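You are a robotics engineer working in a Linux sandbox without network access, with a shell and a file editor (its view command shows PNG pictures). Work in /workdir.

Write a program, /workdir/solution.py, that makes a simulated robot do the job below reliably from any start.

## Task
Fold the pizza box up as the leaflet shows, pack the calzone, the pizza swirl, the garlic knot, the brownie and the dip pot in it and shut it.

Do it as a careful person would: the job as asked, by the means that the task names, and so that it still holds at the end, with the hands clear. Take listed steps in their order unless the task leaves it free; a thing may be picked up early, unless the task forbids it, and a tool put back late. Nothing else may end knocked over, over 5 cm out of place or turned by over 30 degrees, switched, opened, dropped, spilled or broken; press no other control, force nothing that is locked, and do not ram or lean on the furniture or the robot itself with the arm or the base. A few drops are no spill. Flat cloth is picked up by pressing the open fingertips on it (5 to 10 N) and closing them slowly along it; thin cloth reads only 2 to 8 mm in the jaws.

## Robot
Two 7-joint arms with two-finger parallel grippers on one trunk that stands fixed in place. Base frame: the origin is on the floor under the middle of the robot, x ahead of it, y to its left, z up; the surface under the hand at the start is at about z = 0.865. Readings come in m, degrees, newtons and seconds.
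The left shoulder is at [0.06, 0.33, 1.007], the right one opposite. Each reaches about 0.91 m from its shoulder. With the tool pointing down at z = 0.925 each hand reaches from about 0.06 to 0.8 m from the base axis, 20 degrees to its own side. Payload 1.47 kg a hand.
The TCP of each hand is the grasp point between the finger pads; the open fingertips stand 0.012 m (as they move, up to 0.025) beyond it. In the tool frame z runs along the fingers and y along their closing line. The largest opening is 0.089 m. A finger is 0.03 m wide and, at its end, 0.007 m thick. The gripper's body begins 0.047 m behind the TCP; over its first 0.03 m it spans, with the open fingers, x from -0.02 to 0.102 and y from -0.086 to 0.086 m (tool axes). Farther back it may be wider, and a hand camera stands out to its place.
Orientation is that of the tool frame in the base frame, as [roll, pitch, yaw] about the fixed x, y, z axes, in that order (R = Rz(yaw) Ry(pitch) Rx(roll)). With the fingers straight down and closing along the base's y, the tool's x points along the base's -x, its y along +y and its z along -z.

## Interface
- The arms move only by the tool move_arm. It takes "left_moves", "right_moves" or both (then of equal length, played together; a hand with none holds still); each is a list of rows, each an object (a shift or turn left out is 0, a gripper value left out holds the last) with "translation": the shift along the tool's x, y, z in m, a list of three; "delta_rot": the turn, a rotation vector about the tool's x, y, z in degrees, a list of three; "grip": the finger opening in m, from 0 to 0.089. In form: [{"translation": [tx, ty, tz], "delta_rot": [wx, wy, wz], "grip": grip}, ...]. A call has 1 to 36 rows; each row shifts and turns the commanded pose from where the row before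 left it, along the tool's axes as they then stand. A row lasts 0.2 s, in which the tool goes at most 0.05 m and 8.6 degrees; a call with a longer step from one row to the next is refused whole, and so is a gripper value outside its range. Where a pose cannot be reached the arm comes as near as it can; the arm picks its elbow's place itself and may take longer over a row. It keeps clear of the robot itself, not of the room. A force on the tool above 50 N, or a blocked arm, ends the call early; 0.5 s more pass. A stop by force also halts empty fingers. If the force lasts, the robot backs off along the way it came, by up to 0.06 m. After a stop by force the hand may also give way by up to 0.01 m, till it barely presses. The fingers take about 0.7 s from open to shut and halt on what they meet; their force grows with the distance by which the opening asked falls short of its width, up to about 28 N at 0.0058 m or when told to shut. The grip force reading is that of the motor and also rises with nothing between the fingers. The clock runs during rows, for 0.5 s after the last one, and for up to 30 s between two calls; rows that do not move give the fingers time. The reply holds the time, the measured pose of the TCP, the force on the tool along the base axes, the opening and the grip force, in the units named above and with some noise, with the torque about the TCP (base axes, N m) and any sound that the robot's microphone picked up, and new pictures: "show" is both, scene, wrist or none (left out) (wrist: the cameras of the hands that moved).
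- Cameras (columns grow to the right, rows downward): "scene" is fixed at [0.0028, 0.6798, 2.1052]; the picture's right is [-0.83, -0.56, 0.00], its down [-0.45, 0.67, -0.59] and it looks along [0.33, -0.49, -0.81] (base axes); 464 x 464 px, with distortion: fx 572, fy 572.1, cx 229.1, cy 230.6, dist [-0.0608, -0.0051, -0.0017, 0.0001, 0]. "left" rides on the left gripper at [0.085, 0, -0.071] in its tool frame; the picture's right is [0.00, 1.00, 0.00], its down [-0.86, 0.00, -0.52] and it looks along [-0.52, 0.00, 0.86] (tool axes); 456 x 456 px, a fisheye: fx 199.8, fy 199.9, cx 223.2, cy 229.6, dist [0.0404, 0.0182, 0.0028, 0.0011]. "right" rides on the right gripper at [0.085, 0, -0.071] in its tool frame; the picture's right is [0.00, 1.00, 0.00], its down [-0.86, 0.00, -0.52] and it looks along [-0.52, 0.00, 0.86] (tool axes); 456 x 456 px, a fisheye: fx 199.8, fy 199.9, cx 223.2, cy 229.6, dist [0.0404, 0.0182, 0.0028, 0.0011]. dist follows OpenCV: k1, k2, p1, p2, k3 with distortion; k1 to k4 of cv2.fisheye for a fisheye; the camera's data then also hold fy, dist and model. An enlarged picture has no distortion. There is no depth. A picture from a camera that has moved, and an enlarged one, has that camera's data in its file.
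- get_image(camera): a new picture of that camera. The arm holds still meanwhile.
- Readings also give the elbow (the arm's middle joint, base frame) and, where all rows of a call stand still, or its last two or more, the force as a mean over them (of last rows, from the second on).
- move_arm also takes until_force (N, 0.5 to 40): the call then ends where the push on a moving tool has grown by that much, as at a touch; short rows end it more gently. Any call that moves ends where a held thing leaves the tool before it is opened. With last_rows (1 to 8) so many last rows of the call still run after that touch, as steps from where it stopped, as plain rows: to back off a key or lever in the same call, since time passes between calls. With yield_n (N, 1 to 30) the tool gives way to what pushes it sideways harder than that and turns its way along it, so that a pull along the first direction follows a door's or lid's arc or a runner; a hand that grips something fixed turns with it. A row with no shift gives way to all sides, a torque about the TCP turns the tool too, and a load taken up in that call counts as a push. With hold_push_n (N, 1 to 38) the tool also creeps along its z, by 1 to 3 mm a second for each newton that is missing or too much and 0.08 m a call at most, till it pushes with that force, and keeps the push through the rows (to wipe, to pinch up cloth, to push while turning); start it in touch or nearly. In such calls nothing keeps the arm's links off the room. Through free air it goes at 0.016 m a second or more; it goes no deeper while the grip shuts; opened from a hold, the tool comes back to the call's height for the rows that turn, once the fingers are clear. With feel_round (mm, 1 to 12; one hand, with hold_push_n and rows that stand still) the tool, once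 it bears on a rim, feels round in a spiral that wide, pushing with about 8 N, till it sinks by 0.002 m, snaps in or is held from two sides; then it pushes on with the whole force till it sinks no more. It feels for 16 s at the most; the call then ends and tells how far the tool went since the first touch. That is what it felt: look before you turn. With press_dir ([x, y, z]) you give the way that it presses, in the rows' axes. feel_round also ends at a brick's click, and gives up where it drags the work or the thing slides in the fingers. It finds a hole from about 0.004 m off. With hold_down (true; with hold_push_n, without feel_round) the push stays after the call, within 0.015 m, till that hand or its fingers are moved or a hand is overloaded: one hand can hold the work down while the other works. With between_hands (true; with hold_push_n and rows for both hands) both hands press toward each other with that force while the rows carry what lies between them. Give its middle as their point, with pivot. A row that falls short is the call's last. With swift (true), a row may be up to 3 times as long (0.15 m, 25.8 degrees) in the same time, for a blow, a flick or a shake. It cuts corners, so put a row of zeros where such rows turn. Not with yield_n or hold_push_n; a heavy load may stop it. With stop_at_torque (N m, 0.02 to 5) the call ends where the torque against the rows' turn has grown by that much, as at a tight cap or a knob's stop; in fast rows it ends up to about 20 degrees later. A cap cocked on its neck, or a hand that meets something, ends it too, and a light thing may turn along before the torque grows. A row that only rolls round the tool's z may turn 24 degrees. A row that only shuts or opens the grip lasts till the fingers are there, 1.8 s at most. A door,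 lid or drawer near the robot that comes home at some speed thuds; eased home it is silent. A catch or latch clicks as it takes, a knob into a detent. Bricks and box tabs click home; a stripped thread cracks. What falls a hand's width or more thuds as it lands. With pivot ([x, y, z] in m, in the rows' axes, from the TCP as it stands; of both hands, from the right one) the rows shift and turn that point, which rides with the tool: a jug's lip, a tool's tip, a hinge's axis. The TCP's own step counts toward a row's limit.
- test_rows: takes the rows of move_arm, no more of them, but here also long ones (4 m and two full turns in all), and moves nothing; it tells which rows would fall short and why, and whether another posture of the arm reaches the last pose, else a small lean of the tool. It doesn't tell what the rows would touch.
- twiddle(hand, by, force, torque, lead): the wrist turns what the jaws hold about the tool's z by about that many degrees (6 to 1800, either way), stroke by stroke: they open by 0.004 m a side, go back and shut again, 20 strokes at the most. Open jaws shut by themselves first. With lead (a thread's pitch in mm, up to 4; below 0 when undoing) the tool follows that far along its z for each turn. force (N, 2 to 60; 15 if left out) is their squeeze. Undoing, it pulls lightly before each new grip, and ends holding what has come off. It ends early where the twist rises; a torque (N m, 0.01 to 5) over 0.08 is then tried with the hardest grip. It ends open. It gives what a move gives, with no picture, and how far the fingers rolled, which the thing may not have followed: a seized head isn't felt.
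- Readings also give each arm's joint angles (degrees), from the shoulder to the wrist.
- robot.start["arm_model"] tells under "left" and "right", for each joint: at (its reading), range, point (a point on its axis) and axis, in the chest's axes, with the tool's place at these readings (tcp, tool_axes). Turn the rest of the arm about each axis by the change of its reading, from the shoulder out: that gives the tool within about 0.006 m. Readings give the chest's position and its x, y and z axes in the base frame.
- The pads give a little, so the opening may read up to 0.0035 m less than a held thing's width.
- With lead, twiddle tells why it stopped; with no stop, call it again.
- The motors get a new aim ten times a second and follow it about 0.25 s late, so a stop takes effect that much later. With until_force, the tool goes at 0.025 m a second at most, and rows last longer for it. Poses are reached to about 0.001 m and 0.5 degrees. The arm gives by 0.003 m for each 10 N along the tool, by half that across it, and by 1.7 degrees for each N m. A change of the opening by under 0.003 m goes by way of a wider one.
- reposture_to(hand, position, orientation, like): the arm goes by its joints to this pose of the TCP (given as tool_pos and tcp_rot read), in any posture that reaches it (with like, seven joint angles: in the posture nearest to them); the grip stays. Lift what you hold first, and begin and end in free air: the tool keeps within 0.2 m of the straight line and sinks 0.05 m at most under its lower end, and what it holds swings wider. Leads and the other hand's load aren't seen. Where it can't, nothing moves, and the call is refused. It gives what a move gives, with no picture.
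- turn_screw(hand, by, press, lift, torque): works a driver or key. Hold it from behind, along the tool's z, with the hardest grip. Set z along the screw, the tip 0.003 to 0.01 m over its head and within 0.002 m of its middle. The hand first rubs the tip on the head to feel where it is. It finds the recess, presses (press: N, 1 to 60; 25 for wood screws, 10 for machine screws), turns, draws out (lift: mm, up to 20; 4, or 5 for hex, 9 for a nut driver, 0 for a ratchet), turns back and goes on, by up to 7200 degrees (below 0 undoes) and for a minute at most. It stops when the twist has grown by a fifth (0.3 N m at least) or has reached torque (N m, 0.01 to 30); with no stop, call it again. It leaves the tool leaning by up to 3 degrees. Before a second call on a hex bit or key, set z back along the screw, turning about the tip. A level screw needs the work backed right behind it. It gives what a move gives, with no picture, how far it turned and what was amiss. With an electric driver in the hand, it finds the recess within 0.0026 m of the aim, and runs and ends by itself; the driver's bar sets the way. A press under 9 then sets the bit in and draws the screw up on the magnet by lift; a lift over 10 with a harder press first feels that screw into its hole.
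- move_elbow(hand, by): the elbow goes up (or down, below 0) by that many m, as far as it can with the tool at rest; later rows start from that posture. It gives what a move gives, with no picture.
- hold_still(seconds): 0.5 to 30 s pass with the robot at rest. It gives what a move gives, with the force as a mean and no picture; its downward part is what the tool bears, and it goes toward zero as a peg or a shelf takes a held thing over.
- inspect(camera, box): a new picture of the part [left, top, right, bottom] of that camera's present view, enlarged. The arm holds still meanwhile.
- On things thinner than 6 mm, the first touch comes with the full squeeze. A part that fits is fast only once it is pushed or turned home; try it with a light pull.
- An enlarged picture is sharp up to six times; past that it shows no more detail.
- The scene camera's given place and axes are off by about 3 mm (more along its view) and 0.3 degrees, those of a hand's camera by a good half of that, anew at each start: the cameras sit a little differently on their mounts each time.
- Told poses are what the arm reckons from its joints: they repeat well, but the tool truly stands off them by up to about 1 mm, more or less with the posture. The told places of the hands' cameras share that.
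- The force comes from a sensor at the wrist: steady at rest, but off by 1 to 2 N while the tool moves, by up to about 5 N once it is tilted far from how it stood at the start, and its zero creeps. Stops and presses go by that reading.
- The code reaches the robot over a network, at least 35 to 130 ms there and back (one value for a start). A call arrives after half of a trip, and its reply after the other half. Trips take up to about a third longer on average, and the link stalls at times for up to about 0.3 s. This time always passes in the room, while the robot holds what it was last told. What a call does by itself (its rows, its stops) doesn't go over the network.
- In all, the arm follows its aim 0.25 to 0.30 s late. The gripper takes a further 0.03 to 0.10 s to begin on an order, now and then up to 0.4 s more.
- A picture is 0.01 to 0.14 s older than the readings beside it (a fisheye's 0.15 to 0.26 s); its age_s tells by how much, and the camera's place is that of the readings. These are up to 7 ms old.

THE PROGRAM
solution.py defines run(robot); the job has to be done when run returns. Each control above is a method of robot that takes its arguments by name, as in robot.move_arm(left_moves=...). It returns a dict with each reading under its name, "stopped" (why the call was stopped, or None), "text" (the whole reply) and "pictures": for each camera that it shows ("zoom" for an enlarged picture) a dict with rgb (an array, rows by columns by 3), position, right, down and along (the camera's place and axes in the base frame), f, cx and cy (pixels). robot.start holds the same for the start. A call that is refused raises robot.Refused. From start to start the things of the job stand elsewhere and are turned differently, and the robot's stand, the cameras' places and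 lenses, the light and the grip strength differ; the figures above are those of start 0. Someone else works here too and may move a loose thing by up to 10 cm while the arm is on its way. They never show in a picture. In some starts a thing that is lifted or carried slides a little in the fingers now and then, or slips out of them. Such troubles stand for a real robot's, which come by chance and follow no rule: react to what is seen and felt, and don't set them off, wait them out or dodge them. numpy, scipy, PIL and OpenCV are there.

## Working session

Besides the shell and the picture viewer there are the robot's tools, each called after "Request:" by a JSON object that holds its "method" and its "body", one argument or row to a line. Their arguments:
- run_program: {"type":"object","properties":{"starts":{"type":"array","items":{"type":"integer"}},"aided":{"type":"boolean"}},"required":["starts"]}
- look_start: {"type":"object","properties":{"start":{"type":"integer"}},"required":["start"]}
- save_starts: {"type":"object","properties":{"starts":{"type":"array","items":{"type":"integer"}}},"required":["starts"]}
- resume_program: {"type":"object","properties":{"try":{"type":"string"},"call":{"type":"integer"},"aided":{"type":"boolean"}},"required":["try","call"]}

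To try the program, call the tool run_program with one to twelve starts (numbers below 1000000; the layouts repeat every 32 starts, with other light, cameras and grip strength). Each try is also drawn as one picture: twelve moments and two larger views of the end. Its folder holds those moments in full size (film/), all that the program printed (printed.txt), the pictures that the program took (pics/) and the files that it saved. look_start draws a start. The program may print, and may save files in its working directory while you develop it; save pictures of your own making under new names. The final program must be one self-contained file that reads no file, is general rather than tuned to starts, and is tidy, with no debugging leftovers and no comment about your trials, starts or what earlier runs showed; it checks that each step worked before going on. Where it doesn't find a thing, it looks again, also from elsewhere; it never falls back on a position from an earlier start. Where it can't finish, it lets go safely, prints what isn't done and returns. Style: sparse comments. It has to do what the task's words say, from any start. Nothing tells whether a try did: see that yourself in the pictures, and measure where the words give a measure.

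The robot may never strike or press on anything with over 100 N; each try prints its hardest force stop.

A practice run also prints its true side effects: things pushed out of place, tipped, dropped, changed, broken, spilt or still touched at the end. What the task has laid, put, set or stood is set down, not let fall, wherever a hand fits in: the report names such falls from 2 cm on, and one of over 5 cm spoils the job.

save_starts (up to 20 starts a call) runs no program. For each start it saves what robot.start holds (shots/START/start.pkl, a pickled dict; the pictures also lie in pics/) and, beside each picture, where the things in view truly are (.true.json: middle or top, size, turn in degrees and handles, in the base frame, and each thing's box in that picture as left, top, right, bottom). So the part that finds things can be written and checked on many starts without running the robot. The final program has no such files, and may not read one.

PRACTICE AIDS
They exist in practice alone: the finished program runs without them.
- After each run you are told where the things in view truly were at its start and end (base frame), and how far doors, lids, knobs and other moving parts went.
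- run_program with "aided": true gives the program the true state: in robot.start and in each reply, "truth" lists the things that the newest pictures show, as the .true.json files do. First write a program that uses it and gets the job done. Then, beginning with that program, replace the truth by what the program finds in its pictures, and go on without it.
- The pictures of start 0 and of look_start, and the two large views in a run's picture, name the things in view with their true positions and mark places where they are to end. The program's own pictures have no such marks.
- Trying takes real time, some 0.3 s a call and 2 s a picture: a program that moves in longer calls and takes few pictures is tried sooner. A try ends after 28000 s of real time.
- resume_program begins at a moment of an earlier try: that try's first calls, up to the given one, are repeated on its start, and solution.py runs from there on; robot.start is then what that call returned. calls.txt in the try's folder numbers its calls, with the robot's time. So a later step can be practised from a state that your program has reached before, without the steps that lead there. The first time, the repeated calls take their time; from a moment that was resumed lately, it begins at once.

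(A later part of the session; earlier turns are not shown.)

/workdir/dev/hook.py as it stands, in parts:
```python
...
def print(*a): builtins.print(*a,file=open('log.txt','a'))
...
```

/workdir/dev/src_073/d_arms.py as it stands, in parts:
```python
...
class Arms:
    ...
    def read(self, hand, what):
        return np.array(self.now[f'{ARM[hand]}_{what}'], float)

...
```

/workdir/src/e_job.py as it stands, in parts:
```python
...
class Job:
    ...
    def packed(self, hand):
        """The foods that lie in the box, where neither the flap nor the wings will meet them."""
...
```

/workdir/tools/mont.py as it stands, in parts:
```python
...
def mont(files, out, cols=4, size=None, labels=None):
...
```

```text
truly, at the start (base frame, m): pizza box middle [0.561, -0.266, 0.866], turned -105.0 degrees; calzone middle [0.495, 0.188, 0.888], turned 22.0 degrees; pizza box inside top [0.562, -0.266, 0.868], turned -105.0 degrees; pizza swirl middle [0.583, 0.055, 0.886], turned -68.0 degrees; garlic knot middle [0.505, 0.031, 0.888], turned -68.0 degrees; brownie middle [0.48, 0.105, 0.887], turned -68.0 degrees; dip pot middle [0.558, 0.131, 0.888], turned -68.0 degrees; pizza box inner wall middle [0.396, -0.222, 0.866], turned to -0.0 degrees (shut 90.0, open 0.0); pizza box wall top middle [0.422, -0.229, 0.866], turned to -0.0 degrees (shut 90.0, open 0.0); pizza box front wall middle [0.449, -0.236, 0.866], turned to -0.0 degrees (shut 90.0, open 0.0); pizza box left front ear middle [0.475, -0.129, 0.866], turned to -0.0 degrees (shut 90.0, open 0.0); pizza box right front ear middle [0.419, -0.342, 0.866], turned to -0.0 degrees (shut 90.0, open 0.0); serving board middle [0.518, 0.118, 0.871], turned -72.0 degrees; pizza box left side middle [0.589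, -0.159, 0.866], turned to 0.0 degrees (shut 90.0, open 0.0); pizza box right side middle [0.532, -0.373, 0.866], turned to 0.0 degrees (shut 90.0, open 0.0)
truly, at the end (base frame, m): pizza box right lid wing middle [0.492, -0.304, 0.893], turned to 94.1 degrees (shut 90.0, open 0.0); pizza box left lid wing middle [0.497, -0.142, 0.893], turned to 93.9 degrees (shut 90.0, open 0.0); pizza box right side middle [0.488, -0.309, 0.891], turned to 90.3 degrees (shut 90.0, open 0.0); pizza box left side middle [0.493, -0.136, 0.891], turned to 90.0 degrees (shut 90.0, open 0.0); pizza box lid middle [0.497, -0.223, 0.912], turned to 94.3 degrees (shut 90.0, open 0.0); pizza box wall top middle [0.402, -0.22, 0.915], turned to 84.3 degrees (shut 90.0, open 0.0); pizza box back wall middle [0.583, -0.225, 0.891], turned to 87.5 degrees (shut 90.0, open 0.0); pizza box inner wall middle [0.405, -0.22, 0.892], turned to 94.8 degrees (shut 90.0, open 0.0); pizza box front wall middle [0.398, -0.22, 0.891], turned to 89.4 degrees (shut 90.0, open 0.0); serving board middle [0.518, 0.118, 0.871], turned -72.0 degrees; slice of bread middle [0.745, 0.04, 0.893], turned -80.0 degrees; wooden board middle [0.835, 0.02, 0.876], turned -2.0 degrees; bread roll middle [0.895, 0.01, 0.91]
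truly, parts that move: pizza box inner wall turns from 90 (shut) to 0 (open) degrees: -0 at the start, -0 to 109.2 on the way, 94.8 at the end; pizza box wall top turns from 90 (shut) to 0 (open) degrees: -0 at the start, -0 to 93.3 on the way, 84.3 at the end; pizza box front wall turns from 90 (shut) to 0 (open) degrees: -0 at the start, -0 to 90.5 on the way, 89.4 at the end; pizza box left front ear turns from 90 (shut) to 0 (open) degrees: -0 at the start, -62.9 to 157.7 on the way, 89.6 at the end; pizza box right front ear turns from 90 (shut) to 0 (open) degrees: -0 at the start, -58.8 to 159.3 on the way, 89.6 at the end; pizza box left side turns from 90 (shut) to 0 (open) degrees: 0 at the start, 0 to 156 on the way, 90 at the end; pizza box right side turns from 90 (shut) to 0 (open) degrees: 0 at the start, 0 to 154.8 on the way, 90.3 at the end; pizza box left back ear turns from 90 (shut) to 0 (open) degrees: 0 at the start, -62.8 to 152.9 on the way, 89.4 at the end
The box is folded, packed and shut.

start 152: the program ran to its end; ended at 589 s after 263 calls; force stops 0; side effects: none; picture: runs/073_start152/film.png
truly, at the start (base frame, m): pizza box middle [0.509, -0.15, 0.866], turned -67.0 degrees; calzone middle [0.445, 0.269, 0.888], turned -1.0 degrees; pizza box inside top [0.51, -0.149, 0.868], turned -67.0 degrees; pizza swirl middle [0.473, 0.112, 0.886], turned -91.0 degrees; garlic knot middle [0.391, 0.121, 0.888], turned -91.0 degrees; brownie middle [0.398, 0.199, 0.887], turned -91.0 degrees; dip pot middle [0.48, 0.191, 0.888], turned -91.0 degrees; serving board middle [0.438, 0.195, 0.871], turned -95.0 degrees; pizza box left front ear middle [0.358, -0.093, 0.866], turned to -0.0 degrees (shut 90.0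, open 0.0); pizza box left side middle [0.466, -0.048, 0.866], turned to 0.0 degrees (shut 90.0, open 0.0); pizza box front wall middle [0.402, -0.195, 0.866], turned to -0.0 degrees (shut 90.0, open 0.0); slice of bread middle [0.645, 0.24, 0.893], turned -80.0 degrees; pizza box wall top middle [0.377, -0.205, 0.866], turned to -0.0 degrees (shut 90.0, open 0.0); pizza box inner wall middle [0.352, -0.215, 0.866], turned to 0.0 degrees (shut 90.0, open 0.0); pizza box left back ear middle [0.573, -0.004, 0.866], turned to 0.0 degrees (shut 90.0, open 0.0); pizza box right front ear middle [0.443, -0.297, 0.866], turned to -0.0 degrees (shut 90.0, open 0.0)
truly, at the end (base frame, m): pizza box left lid wing middle [0.439, -0.074, 0.894], turned to 93.4 degrees (shut 90.0, open 0.0); pizza box right lid wing middle [0.436, -0.235, 0.894], turned to 94.6 degrees (shut 90.0, open 0.0); pizza box left side middle [0.435, -0.068, 0.891], turned to 90.0 degrees (shut 90.0, open 0.0); pizza box right side middle [0.432, -0.24, 0.891], turned to 91.4 degrees (shut 90.0, open 0.0); pizza box lid middle [0.44, -0.154, 0.913], turned to 93.5 degrees (shut 90.0, open 0.0); pizza box wall top middle [0.345, -0.153, 0.915], turned to 86.3 degrees (shut 90.0, open 0.0); pizza box back wall middle [0.526, -0.156, 0.891], turned to 87.4 degrees (shut 90.0, open 0.0); pizza box lid flap middle [0.353, -0.153, 0.892], turned to 86.2 degrees (shut 90.0, open 0.0); pizza box inner wall middle [0.349, -0.153, 0.891], turned to 92.8 degrees (shut 90.0, open 0.0); pizza box front wall middle [0.341, -0.153, 0.891], turned to 89.4 degrees (shut 90.0, open 0.0); serving board middle [0.438, 0.195, 0.871], turned -95.0 degrees; slice of bread middle [0.645, 0.24, 0.893], turned -80.0 degrees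; wooden board middle [0.735, 0.22, 0.876], turned -2.0 degrees
truly, parts that move: pizza box left front ear turns from 90 (shut) to 0 (open) degrees: -0 at the start, -68.7 to 153.9 on the way, 89.6 at the end; pizza box left side turns from 90 (shut) to 0 (open) degrees: 0 at the start, 0 to 157.8 on the way, 90 at the end; pizza box front wall turns from 90 (shut) to 0 (open) degrees: -0 at the start, -0 to 90.4 on the way, 89.4 at the end; pizza box wall top turns from 90 (shut) to 0 (open) degrees: -0 at the start, -0 to 88.3 on the way, 86.3 at the end; pizza box inner wall turns from 90 (shut) to 0 (open) degrees: 0 at the start, 0 to 109.6 on the way, 92.8 at the end; pizza box left back ear turns from 90 (shut) to 0 (open) degrees: 0 at the start, -68.7 to 152.8 on the way, 89.4 at the end; pizza box right front ear turns from 90 (shut) to 0 (open) degrees: -0 at the start, -68.2 to 159.8 on the way, 89.6 at the end; pizza box right side turns from 90 (shut) to 0 (open) degrees: 0 at the start, 0 to 157.6 on the way, 91.4 at the end
The box is folded, packed and shut.

start 153: the program ran to its end; ended at 600 s after 267 calls; force stops 0; side effects: none; picture: runs/073_start153/film.png
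truly, at the start (base frame, m): pizza box middle [0.523, -0.114, 0.866], turned -73.0 degrees; calzone middle [0.413, 0.231, 0.888], turned 3.0 degrees; pizza box inside top [0.524, -0.113, 0.868], turned -73.0 degrees; pizza swirl middle [0.451, 0.076, 0.886], turned -87.0 degrees; garlic knot middle [0.369, 0.08, 0.888], turned -87.0 degrees; brownie middle [0.371, 0.158, 0.887], turned -87.0 degrees; dip pot middle [0.453, 0.156, 0.888], turned -87.0 degrees; pizza box left front ear middle [0.378, -0.042, 0.866], turned to -0.0 degrees (shut 90.0, open 0.0); pizza box front wall middle [0.412, -0.148, 0.866], turned to -0.0 degrees (shut 90.0, open 0.0); pizza box wall top middle [0.386, -0.156, 0.866], turned to -0.0 degrees (shut 90.0, open 0.0); pizza box inner wall middle [0.36, -0.163, 0.866], turned to 0.0 degrees (shut 90.0, open 0.0); pizza box left side middle [0.49, -0.008, 0.866], turned to 0.0 degrees (shut 90.0, open 0.0); pizza box right front ear middle [0.442, -0.254, 0.866], turned to -0.0 degrees (shut 90.0, open 0.0); pizza box right side middle [0.555, -0.22, 0.866], turned to 0.0 degrees (shut 90.0, open 0.0); serving board middle [0.411, 0.157, 0.871], turned -91.0 degrees; pizza box left back ear middle [0.6, 0.025, 0.866], turned to 0.0 degrees (shut 90.0, open 0.0)
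truly, at the end (base frame, m): pizza box left lid wing middle [0.44, -0.068, 0.894], turned to 93.7 degrees (shut 90.0, open 0.0); pizza box right lid wing middle [0.434, -0.229, 0.894], turned to 95.1 degrees (shut 90.0, open 0.0); pizza box left side middle [0.436, -0.062, 0.891], turned to 90.6 degrees (shut 90.0, open 0.0); pizza box right side middle [0.429, -0.235, 0.891], turned to 90.7 degrees (shut 90.0, open 0.0); pizza box lid middle [0.44, -0.149, 0.912], turned to 93.8 degrees (shut 90.0, open 0.0); pizza box wall top middle [0.344, -0.145, 0.915], turned to 82.8 degrees (shut 90.0, open 0.0); pizza box back wall middle [0.525, -0.152, 0.891], turned to 87.5 degrees (shut 90.0, open 0.0); pizza box lid flap middle [0.353, -0.145, 0.891], turned to 85.9 degrees (shut 90.0, open 0.0); pizza box inner wall middle [0.348, -0.145, 0.892], turned to 96.3 degrees (shut 90.0, open 0.0); pizza box front wall middle [0.341, -0.145, 0.891], turned to 89.5 degrees (shut 90.0, open 0.0); serving board middle [0.411, 0.157, 0.871], turned -91.0 degrees; slice of bread middle [0.645, 0.24, 0.893], turned -80.0 degrees; wooden board middle [0.735, 0.22, 0.876], turned -2.0 degrees
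truly, parts that move: pizza box left front ear turns from 90 (shut) to 0 (open) degrees: -0 at the start, -69 to 156.9 on the way, 89.6 at the end; pizza box front wall turns from 90 (shut) to 0 (open) degrees: -0 at the start, -0 to 90.5 on the way, 89.5 at the end; pizza box wall top turns from 90 (shut) to 0 (open) degrees: -0 at the start, -0 to 92.6 on the way, 82.8 at the end; pizza box inner wall turns from 90 (shut) to 0 (open) degrees: 0 at the start, 0 to 109.5 on the way, 96.3 at the end; pizza box left side turns from 90 (shut) to 0 (open) degrees: 0 at the start, 0 to 157.8 on the way, 90.6 at the end; pizza box right front ear turns from 90 (shut) to 0 (open) degrees: -0 at the start, -70.6 to 156.4 on the way, 89.6 at the end; pizza box right side turns from 90 (shut) to 0 (open) degrees: 0 at the start, 0 to 158.3 on the way, 90.7 at the end; pizza box left back ear turns from 90 (shut) to 0 (open) degrees: 0 at the start, -69 to 152.8 on the way, 89.5 at the end
The box is folded, packed and shut.

start 154: the program ran to its end; ended at 634 s after 281 calls; force stops 0; side effects: none; picture: runs/073_start154/film.png
truly, at the start (base frame, m): pizza box middle [0.467, -0.222, 0.866], turned -98.0 degrees; calzone middle [0.355, 0.198, 0.888], turned 17.0 degrees; pizza box inside top [0.468, -0.222, 0.868], turned -98.0 degrees; pizza swirl middle [0.431, 0.058, 0.886], turned -73.0 degrees; garlic knot middle [0.351, 0.041, 0.888], turned -73.0 degrees; brownie middle [0.333, 0.117, 0.887], turned -73.0 degrees; dip pot middle [0.413, 0.136, 0.888], turned -73.0 degrees; pizza box front wall middle [0.352, -0.206, 0.866], turned to -0.0 degrees (shut 90.0, open 0.0); pizza box wall top middle [0.325, -0.202, 0.866], turned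 to -0.0 degrees (shut 90.0, open 0.0); pizza box inner wall middle [0.298, -0.198, 0.866], turned to 0.0 degrees (shut 90.0, open 0.0); pizza box left front ear middle [0.366, -0.096, 0.866], turned to -0.0 degrees (shut 90.0, open 0.0); serving board middle [0.372, 0.126, 0.871], turned -77.0 degrees; pizza box left side middle [0.482, -0.113, 0.866], turned to 0.0 degrees (shut 90.0, open 0.0); pizza box right front ear middle [0.335, -0.315, 0.866], turned to -0.0 degrees (shut 90.0, open 0.0); pizza box right side middle [0.451, -0.332, 0.866], turned to 0.0 degrees (shut 90.0, open 0.0); slice of bread middle [0.595, 0.14, 0.893], turned -80.0 degrees
truly, at the end (base frame, m): pizza box right lid wing middle [0.43, -0.259, 0.893], turned to 96.3 degrees (shut 90.0, open 0.0); pizza box left side middle [0.427, -0.093, 0.891], turned to 91.5 degrees (shut 90.0, open 0.0); pizza box right side middle [0.425, -0.265, 0.891], turned to 90.2 degrees (shut 90.0, open 0.0); pizza box lid middle [0.433, -0.179, 0.912], turned to 94.3 degrees (shut 90.0, open 0.0); pizza box wall top middle [0.337, -0.178, 0.915], turned to 85.0 degrees (shut 90.0, open 0.0); pizza box back wall middle [0.519, -0.18, 0.891], turned to 87.5 degrees (shut 90.0, open 0.0); pizza box lid flap middle [0.346, -0.178, 0.889], turned to 85.4 degrees (shut 90.0, open 0.0); pizza box inner wall middle [0.341, -0.178, 0.891], turned to 94.1 degrees (shut 90.0, open 0.0); pizza box front wall middle [0.334, -0.178, 0.891], turned to 89.4 degrees (shut 90.0, open 0.0); serving board middle [0.372, 0.126, 0.871], turned -77.0 degrees; slice of bread middle [0.595, 0.14, 0.893], turned -80.0 degrees; wooden board middle [0.685, 0.12, 0.876], turned -2.0 degrees; bread roll middle [0.745, 0.11, 0.91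]
truly, parts that move: pizza box front wall turns from 90 (shut) to 0 (open) degrees: -0 at the start, -0 to 90.3 on the way, 89.4 at the end; pizza box wall top turns from 90 (shut) to 0 (open) degrees: -0 at the start, -0 to 91 on the way, 85 at the end; pizza box inner wall turns from 90 (shut) to 0 (open) degrees: 0 at the start, 0 to 109.8 on the way, 94.1 at the end; pizza box left front ear turns from 90 (shut) to 0 (open) degrees: -0 at the start, -69.2 to 156.4 on the way, 89.6 at the end; pizza box left side turns from 90 (shut) to 0 (open) degrees: 0 at the start, 0 to 157.9 on the way, 91.5 at the end; pizza box right front ear turns from 90 (shut) to 0 (open) degrees: -0 at the start, -70.4 to 156.2 on the way, 89.6 at the end; pizza box right side turns from 90 (shut) to 0 (open) degrees: 0 at the start, 0 to 158.3 on the way, 90.2 at the end; pizza box left back ear turns from 90 (shut) to 0 (open) degrees: 0 at the start, -69.2 to 154.8 on the way, 89.5 at the end
The box is folded, packed and shut.

start 155: the program ran to its end; ended at 609 s after 268 calls; force stops 0; side effects: none; picture: runs/073_start155/film.png
truly, at the start (base frame, m): pizza box middle [0.48, -0.286, 0.866], turned -67.0 degrees; calzone middle [0.481, -0.045, 0.888], turned -180.0 degrees; pizza box inside top [0.481, -0.285, 0.868], turned -67.0 degrees; pizza swirl middle [0.45, 0.112, 0.886], turned 90.0 degrees; garlic knot middle [0.532, 0.104, 0.888], turned 90.0 degrees; brownie middle [0.526, 0.026, 0.887], turned 90.0 degrees; dip pot middle [0.445, 0.032, 0.888], turned 90.0 degrees; pizza box left front ear middle [0.328, -0.231, 0.866], turned to -0.0 degrees (shut 90.0, open 0.0); serving board middle [0.486, 0.029, 0.871], turned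 86.0 degrees; pizza box left side middle [0.436, -0.184, 0.866], turned to 0.0 degrees (shut 90.0, open 0.0); pizza box front wall middle [0.373, -0.332, 0.866], turned to -0.0 degrees (shut 90.0, open 0.0); pizza box wall top middle [0.348, -0.343, 0.866], turned to -0.0 degrees (shut 90.0, open 0.0); pizza box inner wall middle [0.323, -0.353, 0.866], turned to -0.0 degrees (shut 90.0, open 0.0); pizza box left back ear middle [0.541, -0.139, 0.866], turned to 0.0 degrees (shut 90.0, open 0.0); pizza box back wall middle [0.586, -0.24, 0.866], turned to -0.0 degrees (shut 90.0, open 0.0); pizza box right front ear middle [0.416, -0.434, 0.866], turned to -0.0 degrees (shut 90.0, open 0.0)
truly, at the end (base frame, m): pizza box right lid wing middle [0.44, -0.299, 0.893], turned to 97.0 degrees (shut 90.0, open 0.0); pizza box left lid wing middle [0.444, -0.139, 0.893], turned to 92.9 degrees (shut 90.0, open 0.0); pizza box right side middle [0.435, -0.305, 0.891], turned to 91.5 degrees (shut 90.0, open 0.0); pizza box left side middle [0.44, -0.133, 0.891], turned to 90.4 degrees (shut 90.0, open 0.0); pizza box lid middle [0.445, -0.22, 0.911], turned to 94.5 degrees (shut 90.0, open 0.0); pizza box wall top middle [0.349, -0.217, 0.915], turned to 83.8 degrees (shut 90.0, open 0.0); pizza box back wall middle [0.53, -0.222, 0.891], turned to 87.5 degrees (shut 90.0, open 0.0); pizza box inner wall middle [0.353, -0.218, 0.892], turned to 95.3 degrees (shut 90.0, open 0.0); pizza box front wall middle [0.346, -0.217, 0.891], turned to 89.4 degrees (shut 90.0, open 0.0); serving board middle [0.486, 0.029, 0.871], turned 86.0 degrees; slice of bread middle [0.695, 0.09, 0.893], turned -80.0 degrees; wooden board middle [0.785, 0.07, 0.876], turned -2.0 degrees
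truly, parts that move: pizza box left front ear turns from 90 (shut) to 0 (open) degrees: -0 at the start, -54.4 to 161.2 on the way, 89.6 at the end; pizza box left side turns from 90 (shut) to 0 (open) degrees: 0 at the start, 0 to 153.5 on the way, 90.4 at the end; pizza box front wall turns from 90 (shut) to 0 (open) degrees: -0 at the start, -0 to 90.4 on the way, 89.4 at the end; pizza box wall top turns from 90 (shut) to 0 (open) degrees: -0 at the start, -0 to 96.9 on the way, 83.8 at the end; pizza box inner wall turns from 90 (shut) to 0 (open) degrees: -0 at the start, -0 to 109 on the way, 95.3 at the end; pizza box left back ear turns from 90 (shut) to 0 (open) degrees: 0 at the start, -54.3 to 152.3 on the way, 89.4 at the end; pizza box back wall turns from 90 (shut) to 0 (open) degrees: -0 at the start, -0.3 to 90.5 on the way, 87.5 at the end; pizza box right front ear turns from 90 (shut) to 0 (open) degrees: -0 at the start, -71.5 to 159.3 on the way, 89.6 at the end
The box is folded, packed and shut.

start 156: the program ran to its end; ended at 645 s after 276 calls; force stops 0; side effects: none; picture: runs/073_start156/film.png
truly, at the start (base frame, m): pizza box middle [0.57, -0.313, 0.866], turned -61.0 degrees; calzone middle [0.465, 0.085, 0.888], turned 1.0 degrees; pizza box inside top [0.571, -0.313, 0.868], turned -61.0 degrees; pizza swirl middle [0.5, -0.07, 0.886], turned -89.0 degrees; garlic knot middle [0.418, -0.065, 0.888], turned -89.0 degrees; brownie middle [0.422, 0.013, 0.887], turned -89.0 degrees; dip pot middle [0.504, 0.01, 0.888], turned -89.0 degrees; serving board middle [0.462, 0.011, 0.871], turned -93.0 degrees; pizza box left front ear middle [0.414, -0.272, 0.866], turned to -0.0 degrees (shut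 90.0, open 0.0); pizza box left side middle [0.517, -0.216, 0.866], turned to 0.0 degrees (shut 90.0, open 0.0); pizza box wall top middle [0.444, -0.382, 0.866], turned to -0.0 degrees (shut 90.0, open 0.0); pizza box inner wall middle [0.42, -0.395, 0.866], turned to 0.0 degrees (shut 90.0, open 0.0); pizza box front wall middle [0.468, -0.369, 0.866], turned to -0.0 degrees (shut 90.0, open 0.0); slice of bread middle [0.695, 0.09, 0.893], turned -80.0 degrees; pizza box left back ear middle [0.618, -0.161, 0.866], turned to 0.0 degrees (shut 90.0, open 0.0); pizza box right front ear middle [0.519, -0.467, 0.866], turned to -0.0 degrees (shut 90.0, open 0.0)
truly, at the end (base frame, m): pizza box right lid wing middle [0.433, -0.307, 0.894], turned to 94.9 degrees (shut 90.0, open 0.0); pizza box left lid wing middle [0.441, -0.147, 0.894], turned to 94.6 degrees (shut 90.0, open 0.0); pizza box right side middle [0.429, -0.313, 0.891], turned to 89.8 degrees (shut 90.0, open 0.0); pizza box left side middle [0.437, -0.14, 0.891], turned to 89.8 degrees (shut 90.0, open 0.0); pizza box lid middle [0.44, -0.227, 0.912], turned to 93.8 degrees (shut 90.0, open 0.0); pizza box wall top middle [0.344, -0.223, 0.915], turned to 81.8 degrees (shut 90.0, open 0.0); pizza box back wall middle [0.525, -0.231, 0.891], turned to 87.5 degrees (shut 90.0, open 0.0); serving board middle [0.462, 0.011, 0.871], turned -93.0 degrees; pizza box inner wall middle [0.348, -0.223, 0.892], turned to 97.2 degrees (shut 90.0, open 0.0); pizza box front wall middle [0.341, -0.223, 0.891], turned to 89.5 degrees (shut 90.0, open 0.0); slice of bread middle [0.695, 0.09, 0.893], turned -80.0 degrees; wooden board middle [0.785, 0.07, 0.876], turned -2.0 degrees
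truly, parts that move: pizza box left front ear turns from 90 (shut) to 0 (open) degrees: -0 at the start, -51.9 to 158.4 on the way, 89.6 at the end; pizza box left side turns from 90 (shut) to 0 (open) degrees: 0 at the start, 0 to 152.8 on the way, 89.8 at the end; pizza box wall top turns from 90 (shut) to 0 (open) degrees: -0 at the start, -0 to 93.1 on the way, 81.8 at the end; pizza box inner wall turns from 90 (shut) to 0 (open) degrees: 0 at the start, 0 to 109.2 on the way, 97.2 at the end; pizza box front wall turns from 90 (shut) to 0 (open) degrees: -0 at the start, -0 to 90.5 on the way, 89.5 at the end; pizza box left back ear turns from 90 (shut) to 0 (open) degrees: 0 at the start, -51.9 to 153.5 on the way, 89.4 at the end; pizza box right front ear turns from 90 (shut) to 0 (open) degrees: -0 at the start, -58.8 to 156.6 on the way, 89.6 at the end; pizza box right side turns from 90 (shut) to 0 (open) degrees: 0 at the start, 0 to 155 on the way, 89.8 at the end
The box is folded, packed and shut.

start 157: the program ran to its end; ended at 593 s after 267 calls; force stops 0; side effects: none; picture: runs/073_start157/film.png
truly, at the start (base frame, m): pizza box middle [0.496, -0.224, 0.866], turned -114.0 degrees; calzone middle [0.477, 0.218, 0.888], turned -5.0 degrees; pizza box inside top [0.497, -0.225, 0.868], turned -114.0 degrees; pizza swirl middle [0.494, 0.06, 0.886], turned -95.0 degrees; garlic knot middle [0.413, 0.075, 0.888], turned -95.0 degrees; brownie middle [0.425, 0.152, 0.887], turned -95.0 degrees; dip pot middle [0.506, 0.139, 0.888], turned -95.0 degrees; pizza box wall top middle [0.365, -0.166, 0.866], turned to -0.0 degrees (shut 90.0, open 0.0); pizza box inner wall middle [0.34, -0.155, 0.866], turned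 to -0.0 degrees (shut 90.0, open 0.0); pizza box front wall middle [0.39, -0.177, 0.866], turned to -0.0 degrees (shut 90.0, open 0.0); pizza box left front ear middle [0.433, -0.075, 0.866], turned to -0.0 degrees (shut 90.0, open 0.0); pizza box right front ear middle [0.344, -0.278, 0.866], turned to -0.0 degrees (shut 90.0, open 0.0); serving board middle [0.465, 0.145, 0.871], turned -99.0 degrees; pizza box left side middle [0.54, -0.123, 0.866], turned to 0.0 degrees (shut 90.0, open 0.0); pizza box right side middle [0.451, -0.325, 0.866], turned to 0.0 degrees (shut 90.0, open 0.0); pizza box back wall middle [0.602, -0.27, 0.866], turned to -0.0 degrees (shut 90.0, open 0.0)
truly, at the end (base frame, m): pizza box left lid wing middle [0.441, -0.094, 0.893], turned to 93.6 degrees (shut 90.0, open 0.0); pizza box right lid wing middle [0.438, -0.256, 0.893], turned to 94.4 degrees (shut 90.0, open 0.0); pizza box left side middle [0.437, -0.089, 0.891], turned to 90.4 degrees (shut 90.0, open 0.0); pizza box right side middle [0.433, -0.261, 0.891], turned to 90.1 degrees (shut 90.0, open 0.0); pizza box lid middle [0.442, -0.175, 0.912], turned to 94.3 degrees (shut 90.0, open 0.0); pizza box wall top middle [0.346, -0.173, 0.915], turned to 84.7 degrees (shut 90.0, open 0.0); pizza box back wall middle [0.528, -0.177, 0.891], turned to 87.5 degrees (shut 90.0, open 0.0); pizza box inner wall middle [0.35, -0.173, 0.891], turned to 94.4 degrees (shut 90.0, open 0.0); pizza box front wall middle [0.343, -0.173, 0.891], turned to 89.4 degrees (shut 90.0, open 0.0); serving board middle [0.465, 0.145, 0.871], turned -99.0 degrees; slice of bread middle [0.695, 0.19, 0.893], turned -80.0 degrees
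truly, parts that move: pizza box wall top turns from 90 (shut) to 0 (open) degrees: -0 at the start, -0 to 91.9 on the way, 84.7 at the end; pizza box inner wall turns from 90 (shut) to 0 (open) degrees: -0 at the start, -0 to 109.5 on the way, 94.4 at the end; pizza box front wall turns from 90 (shut) to 0 (open) degrees: -0 at the start, -0 to 90.5 on the way, 89.4 at the end; pizza box left front ear turns from 90 (shut) to 0 (open) degrees: -0 at the start, -68.2 to 157.3 on the way, 89.6 at the end; pizza box right front ear turns from 90 (shut) to 0 (open) degrees: -0 at the start, -69 to 155.5 on the way, 89.6 at the end; pizza box left side turns from 90 (shut) to 0 (open) degrees: 0 at the start, 0 to 157.6 on the way, 90.4 at the end; pizza box right side turns from 90 (shut) to 0 (open) degrees: 0 at the start, 0 to 157.8 on the way, 90.1 at the end; pizza box back wall turns from 90 (shut) to 0 (open) degrees: -0 at the start, -0.2 to 90.5 on the way, 87.5 at the end
The box is folded, packed and shut.

start 158: the program ran to its end; ended at 599 s after 267 calls; force stops 0; side effects: none; picture: runs/073_start158/film.png
truly, at the start (base frame, m): pizza box middle [0.593, -0.263, 0.866], turned -110.0 degrees; calzone middle [0.591, 0.225, 0.888], turned -16.0 degrees; pizza box inside top [0.594, -0.264, 0.868], turned -110.0 degrees; pizza swirl middle [0.577, 0.066, 0.886], turned -106.0 degrees; garlic knot middle [0.5, 0.097, 0.888], turned -106.0 degrees; brownie middle [0.528, 0.17, 0.887], turned -106.0 degrees; dip pot middle [0.605, 0.141, 0.888], turned -106.0 degrees; pizza box inner wall middle [0.433, -0.205, 0.866], turned to -0.0 degrees (shut 90.0, open 0.0); pizza box wall top middle [0.458, -0.214, 0.866], turned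 to -0.0 degrees (shut 90.0, open 0.0); pizza box left front ear middle [0.52, -0.119, 0.866], turned to -0.0 degrees (shut 90.0, open 0.0); pizza box front wall middle [0.484, -0.223, 0.866], turned to -0.0 degrees (shut 90.0, open 0.0); serving board middle [0.565, 0.156, 0.871], turned -110.0 degrees; pizza box right front ear middle [0.444, -0.327, 0.866], turned to -0.0 degrees (shut 90.0, open 0.0); pizza box left side middle [0.631, -0.16, 0.866], turned to 0.0 degrees (shut 90.0, open 0.0)
truly, at the end (base frame, m): pizza box right lid wing middle [0.54, -0.253, 0.894], turned to 94.0 degrees (shut 90.0, open 0.0); pizza box left lid wing middle [0.549, -0.092, 0.894], turned to 93.8 degrees (shut 90.0, open 0.0); pizza box right side middle [0.535, -0.259, 0.891], turned to 90.1 degrees (shut 90.0, open 0.0); pizza box left side middle [0.545, -0.086, 0.891], turned to 90.2 degrees (shut 90.0, open 0.0); pizza box lid middle [0.547, -0.173, 0.913], turned to 93.8 degrees (shut 90.0, open 0.0); pizza box wall top middle [0.452, -0.167, 0.915], turned to 81.1 degrees (shut 90.0, open 0.0); pizza box back wall middle [0.633, -0.178, 0.891], turned to 87.5 degrees (shut 90.0, open 0.0); pizza box inner wall middle [0.455, -0.167, 0.892], turned to 98.0 degrees (shut 90.0, open 0.0); pizza box front wall middle [0.448, -0.167, 0.891], turned to 89.5 degrees (shut 90.0, open 0.0); serving board middle [0.565, 0.156, 0.871], turned -110.0 degrees; slice of bread middle [0.795, 0.09, 0.893], turned -80.0 degrees; wooden board middle [0.885, 0.07, 0.876], turned -2.0 degrees; bread roll middle [0.945, 0.06, 0.91]
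truly, parts that move: pizza box inner wall turns from 90 (shut) to 0 (open) degrees: -0 at the start, -0 to 109.6 on the way, 98 at the end; pizza box wall top turns from 90 (shut) to 0 (open) degrees: -0 at the start, -0 to 92.9 on the way, 81.1 at the end; pizza box left front ear turns from 90 (shut) to 0 (open) degrees: -0 at the start, -65.1 to 156.8 on the way, 89.6 at the end; pizza box front wall turns from 90 (shut) to 0 (open) degrees: -0 at the start, -0.1 to 90.5 on the way, 89.5 at the end; pizza box right front ear turns from 90 (shut) to 0 (open) degrees: -0 at the start, -68.8 to 155.6 on the way, 89.6 at the end; pizza box left side turns from 90 (shut) to 0 (open) degrees: 0 at the start, 0 to 156.8 on the way, 90.2 at the end; pizza box right side turns from 90 (shut) to 0 (open) degrees: 0 at the start, 0 to 157.8 on the way, 90.1 at the end; pizza box left back ear turns from 90 (shut) to 0 (open) degrees: 0 at the start, -65.1 to 152.5 on the way, 89.4 at the end
The box is folded, packed and shut.

start 159: the program ran to its end; ended at 603 s after 266 calls; force stops 0; side effects: none; picture: runs/073_start159/film.png
truly, at the start (base frame, m): pizza box middle [0.53, -0.027, 0.866], turned -82.0 degrees; calzone middle [0.441, 0.408, 0.888], turned -7.0 degrees; pizza box inside top [0.532, -0.027, 0.868], turned -82.0 degrees; pizza swirl middle [0.453, 0.25, 0.886], turned -97.0 degrees; garlic knot middle [0.373, 0.267, 0.888], turned -97.0 degrees; brownie middle [0.388, 0.344, 0.887], turned -97.0 degrees; dip pot middle [0.468, 0.328, 0.888], turned -97.0 degrees; pizza box left front ear middle [0.399, 0.066, 0.866], turned to -0.0 degrees (shut 90.0, open 0.0); pizza box inner wall middle [0.362, -0.051, 0.866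], turned to 0.0 degrees (shut 90.0, open 0.0); pizza box wall top middle [0.389, -0.047, 0.866], turned to -0.0 degrees (shut 90.0, open 0.0); pizza box front wall middle [0.416, -0.043, 0.866], turned to -0.0 degrees (shut 90.0, open 0.0); serving board middle [0.427, 0.336, 0.871], turned -101.0 degrees; pizza box left side middle [0.515, 0.082, 0.866], turned to 0.0 degrees (shut 90.0, open 0.0); pizza box right front ear middle [0.429, -0.153, 0.866], turned to -0.0 degrees (shut 90.0, open 0.0); slice of bread middle [0.645, 0.29, 0.893], turned -80.0 degrees; pizza box right side middle [0.546, -0.137, 0.866], turned to 0.0 degrees (shut 90.0, open 0.0)
truly, at the end (base frame, m): pizza box right lid wing middle [0.481, -0.18, 0.892], turned to 95.9 degrees (shut 90.0, open 0.0); pizza box left lid wing middle [0.484, -0.018, 0.892], turned to 91.3 degrees (shut 90.0, open 0.0); pizza box right side middle [0.476, -0.186, 0.891], turned to 89.9 degrees (shut 90.0, open 0.0); pizza box left side middle [0.48, -0.013, 0.891], turned to 89.9 degrees (shut 90.0, open 0.0); pizza box lid middle [0.485, -0.1, 0.911], turned to 94.7 degrees (shut 90.0, open 0.0); pizza box wall top middle [0.389, -0.098, 0.915], turned to 84.1 degrees (shut 90.0, open 0.0); pizza box back wall middle [0.571, -0.102, 0.891], turned to 87.5 degrees (shut 90.0, open 0.0); pizza box inner wall middle [0.393, -0.098, 0.892], turned to 95.0 degrees (shut 90.0, open 0.0); pizza box front wall middle [0.386, -0.098, 0.891], turned to 89.4 degrees (shut 90.0, open 0.0); slice of bread middle [0.645, 0.29, 0.893], turned -80.0 degrees; serving board middle [0.427, 0.336, 0.871], turned -101.0 degrees; wooden board middle [0.735, 0.27, 0.876], turned -2.0 degrees; bread roll middle [0.795, 0.26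, 0.91]
truly, parts that move: pizza box left front ear turns from 90 (shut) to 0 (open) degrees: -0 at the start, -68.4 to 155.3 on the way, 89.6 at the end; pizza box inner wall turns from 90 (shut) to 0 (open) degrees: 0 at the start, 0 to 109.7 on the way, 95 at the end; pizza box wall top turns from 90 (shut) to 0 (open) degrees: -0 at the start, -0 to 92.2 on the way, 84.1 at the end; pizza box front wall turns from 90 (shut) to 0 (open) degrees: -0 at the start, -0 to 90.5 on the way, 89.4 at the end; pizza box left side turns from 90 (shut) to 0 (open) degrees: 0 at the start, 0 to 157.7 on the way, 89.9 at the end; pizza box right front ear turns from 90 (shut) to 0 (open) degrees: -0 at the start, -72.6 to 155.5 on the way, 89.6 at the end; pizza box right side turns from 90 (shut) to 0 (open) degrees: 0 at the start, 0 to 159 on the way, 89.9 at the end; pizza box right back ear turns from 90 (shut) to 0 (open) degrees: 0 at the start, -72.6 to 154.7 on the way, 89.4 at the end
The box is folded, packed and shut.
```

View /workdir/runs/073_start148/film.png

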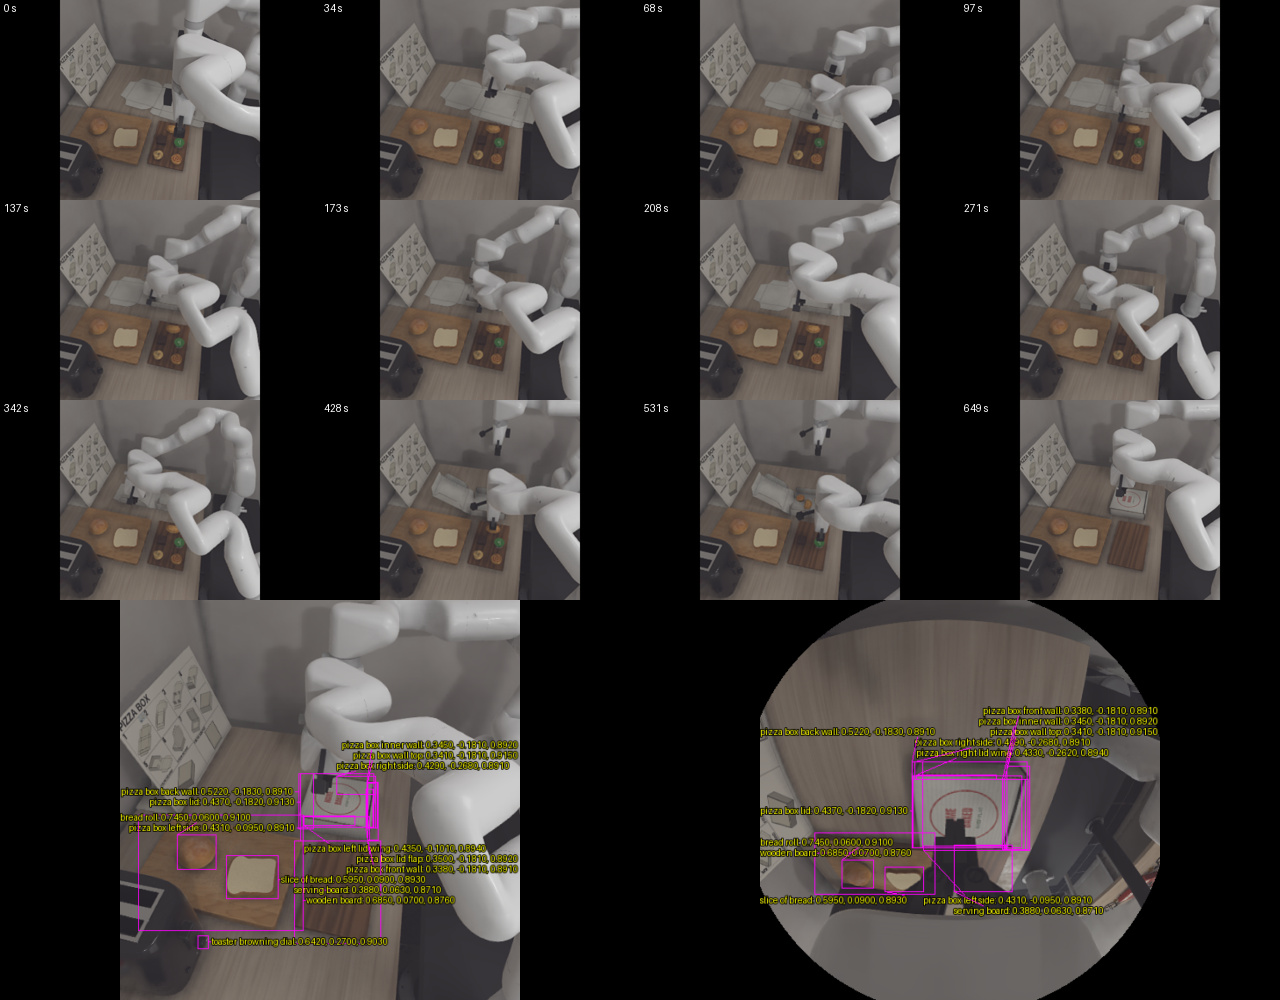

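```bash
cd /workdir && cp solution.py dev/solution_073.py; ls runs/073_start148 runs/073_start148/pics | head -70; head -5 runs/073_start148/calls.txt; grep -n -i "stop\|force" runs/073_start148/calls.txt | head -20; cat tools/mont.py
```

```text
runs/073_start148:
calls.txt
film
film.png
pics
printed.txt
solution.py

runs/073_start148/pics:
000_left.json
000_left.png
000_right.json
000_right.png
000_scene.json
000_scene.png
001_left.json
001_left.png
002_right.json
002_right.png
006_left.json
006_left.png
007_right.json
007_right.png
020_left.json
020_left.png
021_right.json
021_right.png
036_left.json
036_left.png
037_right.json
037_right.png
046_left.json
046_left.png
047_right.json
047_right.png
062_left.json
062_left.png
063_right.json
063_right.png
078_left.json
078_left.png
079_right.json
079_right.png
094_left.json
094_left.png
095_right.json
095_right.png
103_left.json
103_left.png
104_right.json
104_right.png
109_left.json
109_left.png
110_right.json
110_right.png
125_left.json
125_left.png
126_right.json
126_right.png
140_left.json
140_left.png
141_right.json
141_right.png
154_left.json
154_left.png
155_right.json
155_right.png
162_left.json
162_left.png
163_right.json
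1 0.1 s get_image
2 0.3 s get_image
3 14.9 s move_arm
4 16.4 s move_arm
5 16.6 s get_image
import sys
from PIL import Image, ImageDraw
def mont(files, out, cols=4, size=None, labels=None):
    ims=[Image.open(f).convert('RGB') if isinstance(f,str) else Image.fromarray(f) for f in files]
    if size: ims=[i.resize((size,int(size*i.height/i.width)),Image.LANCZOS) for i in ims]
    w=max(i.width for i in ims);h=max(i.height for i in ims)
    rows=(len(ims)+cols-1)//cols
    M=Image.new('RGB',(w*cols,h*rows))
    for k,i in enumerate(ims):
        M.paste(i,((k%cols)*w,(k//cols)*h))
        lab=labels[k] if labels else (files[k].split('/')[-1] if isinstance(files[k],str) else str(k))
        ImageDraw.Draw(M).text(((k%cols)*w+3,(k//cols)*h+3),lab,fill=(255,255,0))
    M.save(out)
if __name__=='__main__':
    out=sys.argv[1];cols=int(sys.argv[2]);size=int(sys.argv[3]);mont(sys.argv[4:],out,cols,size or None)
```

```bash
cd /workdir && python3 - <<'E'
import glob,sys,re
sys.path.insert(0,'tools')
from mont import mont
files=[];labs=[]
for s in range(148,160):
    p=sorted(glob.glob(f'runs/073_start{s}/pics/*.png'))
    files.append(p[-3]);labs.append(f'{s} {p[-3].split("/")[-1]}')
    print(s,len(p),[x.split('/')[-1] for x in p[-5:]], open(f'runs/073_start{s}/printed.txt').read().strip()[:200])
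mont(files,'/tmp/packed.png',4,380,labs)
E
sed -n 1,140p runs/073_start148/calls.txt | awk '{printf "%s:%s:%s  ", $1,$2,substr($4,1,4)} END{print ""}'; echo; sed -n 1,140p runs/073_start153/calls.txt | awk '{printf "%s:%s:%s  ", $1,$2,substr($4,1,4)} END{print ""}'; ls runs/073_start148/pics/*left.png | xargs -n1 basename | tr '\n' ' '; echo;  ls runs/073_start153/pics/*left.png | xargs -n1 basename | tr '\n' ' '
```

```text
148 63 ['295_left.png', '297_left.png', '298_left.png', '321_left.png', '322_right.png'] stopped in row 9 (left hand): the force on the tool passed its limit at 50 N (the readings are from after the stop); the commanded pose is now the measured one
The box is folded, packed and shut.
149 61 ['284_left.png', '286_left.png', '287_left.png', '310_left.png', '311_right.png'] The box is folded, packed and shut.
150 63 ['304_left.png', '306_left.png', '307_left.png', '330_left.png', '331_right.png'] The box is folded, packed and shut.
151 61 ['286_right.png', '289_right.png', '290_right.png', '313_left.png', '314_right.png'] The box is folded, packed and shut.
152 59 ['274_left.png', '276_left.png', '277_left.png', '300_left.png', '301_right.png'] The box is folded, packed and shut.
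153 59 ['279_left.png', '281_left.png', '282_left.png', '305_left.png', '306_right.png'] The box is folded, packed and shut.
154 63 ['293_left.png', '295_left.png', '296_left.png', '319_left.png', '320_right.png'] The box is folded, packed and shut.
155 61 ['280_left.png', '283_left.png', '284_left.png', '306_left.png', '307_right.png'] The box is folded, packed and shut.
156 61 ['288_right.png', '291_right.png', '292_right.png', '314_left.png', '315_right.png'] The box is folded, packed and shut.
157 59 ['278_left.png', '280_left.png', '281_left.png', '304_left.png', '305_right.png'] The box is folded, packed and shut.
158 59 ['278_left.png', '280_left.png', '281_left.png', '303_left.png', '304_right.png'] The box is folded, packed and shut.
159 61 ['277_left.png', '279_left.png', '280_left.png', '303_left.png', '304_right.png'] The box is folded, packed and shut.
1:0.1:get_  2:0.3:get_  3:14.9:move  4:16.4:move  5:16.6:get_  6:16.7:get_  7:21.4:move  8:22.9:move  9:24.2:move  10:25.8:move  11:28.2:move  12:29.3:move  13:30.6:move  14:32.1:move  15:33.9:move  16:34.0:get_  17:34.2:get_  18:37.9:move  19:39.4:move  20:40.6:move  21:42.2:move  22:48.5:move  23:53.4:move  24:62.0:hold  25:66.7:move  26:67.8:move  27:70.1:move  28:70.2:get_  29:70.4:get_  30:75.6:move  31:78.5:move  32:84.8:move  33:87.3:move  34:91.2:move  35:91.3:get_  36:91.5:get_  37:94.6:move  38:96.1:move  39:97.4:move  40:99.0:move  41:105.3:move  42:110.2:move  43:118.9:hold  44:123.5:move  45:124.6:move  46:126.9:move  47:127.0:get_  48:127.2:get_  49:130.9:move  50:132.3:move  51:136.8:move  52:141.5:hold  53:143.7:move  54:146.2:move  55:150.7:move  56:152.8:hold  57:155.1:move  58:156.2:move  59:158.5:move  60:158.6:get_  61:158.8:get_  62:162.6:move  63:164.1:move  64:168.6:move  65:173.2:hold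  66:175.3:move  67:178.0:move  68:182.5:move  69:184.7:hold  70:186.9:move  71:188.2:move  72:190.4:move  73:190.6:get_  74:190.8:get_  75:196.2:move  76:199.1:move  77:205.3:move  78:207.6:move  79:211.5:move  80:211.7:get_  81:211.8:get_  82:215.0:move  83:219.7:move  84:222.1:move  85:222.3:get_  86:222.4:get_  87:226.8:move  88:228.3:move  89:235.7:move  90:239.8:move  91:243.7:move  92:251.3:move  93:253.8:move  94:255.9:move  95:257.6:move  96:258.7:move  97:261.0:move  98:262.4:repo  99:262.6:get_  100:262.8:get_  101:270.9:move  102:272.4:move  103:273.7:move  104:275.3:move  105:281.6:move  106:287.2:move  107:295.9:hold  108:302.0:move  109:303.1:move  110:306.3:move  111:306.5:get_  112:306.7:get_  113:310.1:move  114:311.6:move  115:312.9:move  116:314.7:move  117:321.0:move  118:326.7:move  119:335.3:hold  120:341.6:move  121:342.7:move  122:345.0:move  123:345.2:get_  124:345.3:get_  125:350.9:move  126:353.8:move  127:360.1:move  128:362.6:move  129:366.4:move  130:366.6:get_  131:366.8:get_  132:371.5:move  133:373.1:move  134:374.2:repo  135:377.5:move  136:382.2:move  137:383.3:move  138:387.0:move  139:390.3:move  140:395.0:move  

1:0.1:get_  2:0.3:get_  3:12.5:move  4:14.2:move  5:14.3:get_  6:14.5:get_  7:19.2:move  8:20.7:move  9:21.9:move  10:23.5:move  11:29.7:move  12:34.6:move  13:43.2:hold  14:48.4:move  15:49.5:move  16:52.5:move  17:52.7:get_  18:52.8:get_  19:58.0:move  20:60.9:move  21:67.2:move  22:69.6:move  23:73.5:move  24:73.6:get_  25:73.7:get_  26:76.8:move  27:78.3:move  28:79.5:move  29:81.2:move  30:87.4:move  31:92.3:move  32:100.9:hold  33:105.4:move  34:106.4:move  35:108.7:move  36:108.8:get_  37:109.0:get_  38:112.6:move  39:114.1:move  40:118.6:move  41:123.2:hold  42:125.2:move  43:127.9:move  44:132.4:move  45:134.5:hold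  46:136.7:move  47:137.8:move  48:140.0:move  49:140.2:get_  50:140.3:get_  51:144.1:move  52:145.6:move  53:150.0:move  54:154.6:hold  55:156.7:move  56:159.3:move  57:163.8:move  58:165.9:hold  59:168.0:move  60:169.0:move  61:171.3:move  62:171.4:get_  63:171.6:get_  64:176.9:move  65:179.8:move  66:186.1:move  67:188.3:move  68:192.2:move  69:192.3:get_  70:192.4:get_  71:194.7:move  72:198.6:move  73:200.4:move  74:200.5:get_  75:200.7:get_  76:204.4:move  77:205.8:move  78:213.1:move  79:217.1:move  80:221.0:move  81:228.4:move  82:230.9:move  83:232.9:move  84:234.5:move  85:235.8:move  86:238.0:move  87:238.2:get_  88:238.3:get_  89:246.4:move  90:247.9:move  91:249.1:move  92:250.8:move  93:257.1:move  94:262.7:move  95:271.4:hold  96:277.4:move  97:278.4:move  98:281.5:move  99:281.6:get_  100:281.8:get_  101:285.1:move  102:286.6:move  103:287.8:move  104:289.6:move  105:296.0:move  106:301.7:move  107:310.3:hold  108:315.7:move  109:316.8:move  110:319.0:move  111:319.2:get_  112:319.3:get_  113:324.1:move  114:325.6:move  115:326.7:repo  116:330.0:move  117:334.7:move  118:335.7:move  119:339.4:move  120:342.8:move  121:347.4:move  122:354.0:hold  123:357.9:move  124:362.3:move  125:366.2:move  126:366.3:get_  127:366.5:get_  128:371.4:move  129:374.7:move  130:374.8:get_  131:376.5:move  132:377.8:move  133:377.9:get_  134:379.8:move  135:379.9:get_  136:381.4:move  137:383.7:move  138:384.9:move  139:386.1:hold  140:387.2:hold  
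000_left.png 001_left.png 006_left.png 020_left.png 036_left.png 046_left.png 062_left.png 078_left.png 094_left.png 103_left.png 109_left.png 125_left.png 140_left.png 154_left.png 162_left.png 179_left.png 183_left.png 186_left.png 189_left.png 197_left.png 204_left.png 205_left.png 233_left.png 235_left.png 244_left.png 251_left.png 252_left.png 257_left.png 259_left.png 267_left.png 273_left.png 274_left.png 277_left.png 279_left.png 288_left.png 294_left.png 295_left.png 297_left.png 298_left.png 321_left.png 
000_left.png 001_left.png 006_left.png 022_left.png 032_left.png 048_left.png 066_left.png 082_left.png 091_left.png 097_left.png 112_left.png 127_left.png 141_left.png 158_left.png 163_left.png 166_left.png 168_left.png 176_left.png 183_left.png 184_left.png 215_left.png 217_left.png 229_left.png 235_left.png 236_left.png 240_left.png 242_left.png 251_left.png 257_left.png 258_left.png 261_left.png 263_left.png 272_left.png 278_left.png 279_left.png 281_left.png 282_left.png 305_left.png 
```

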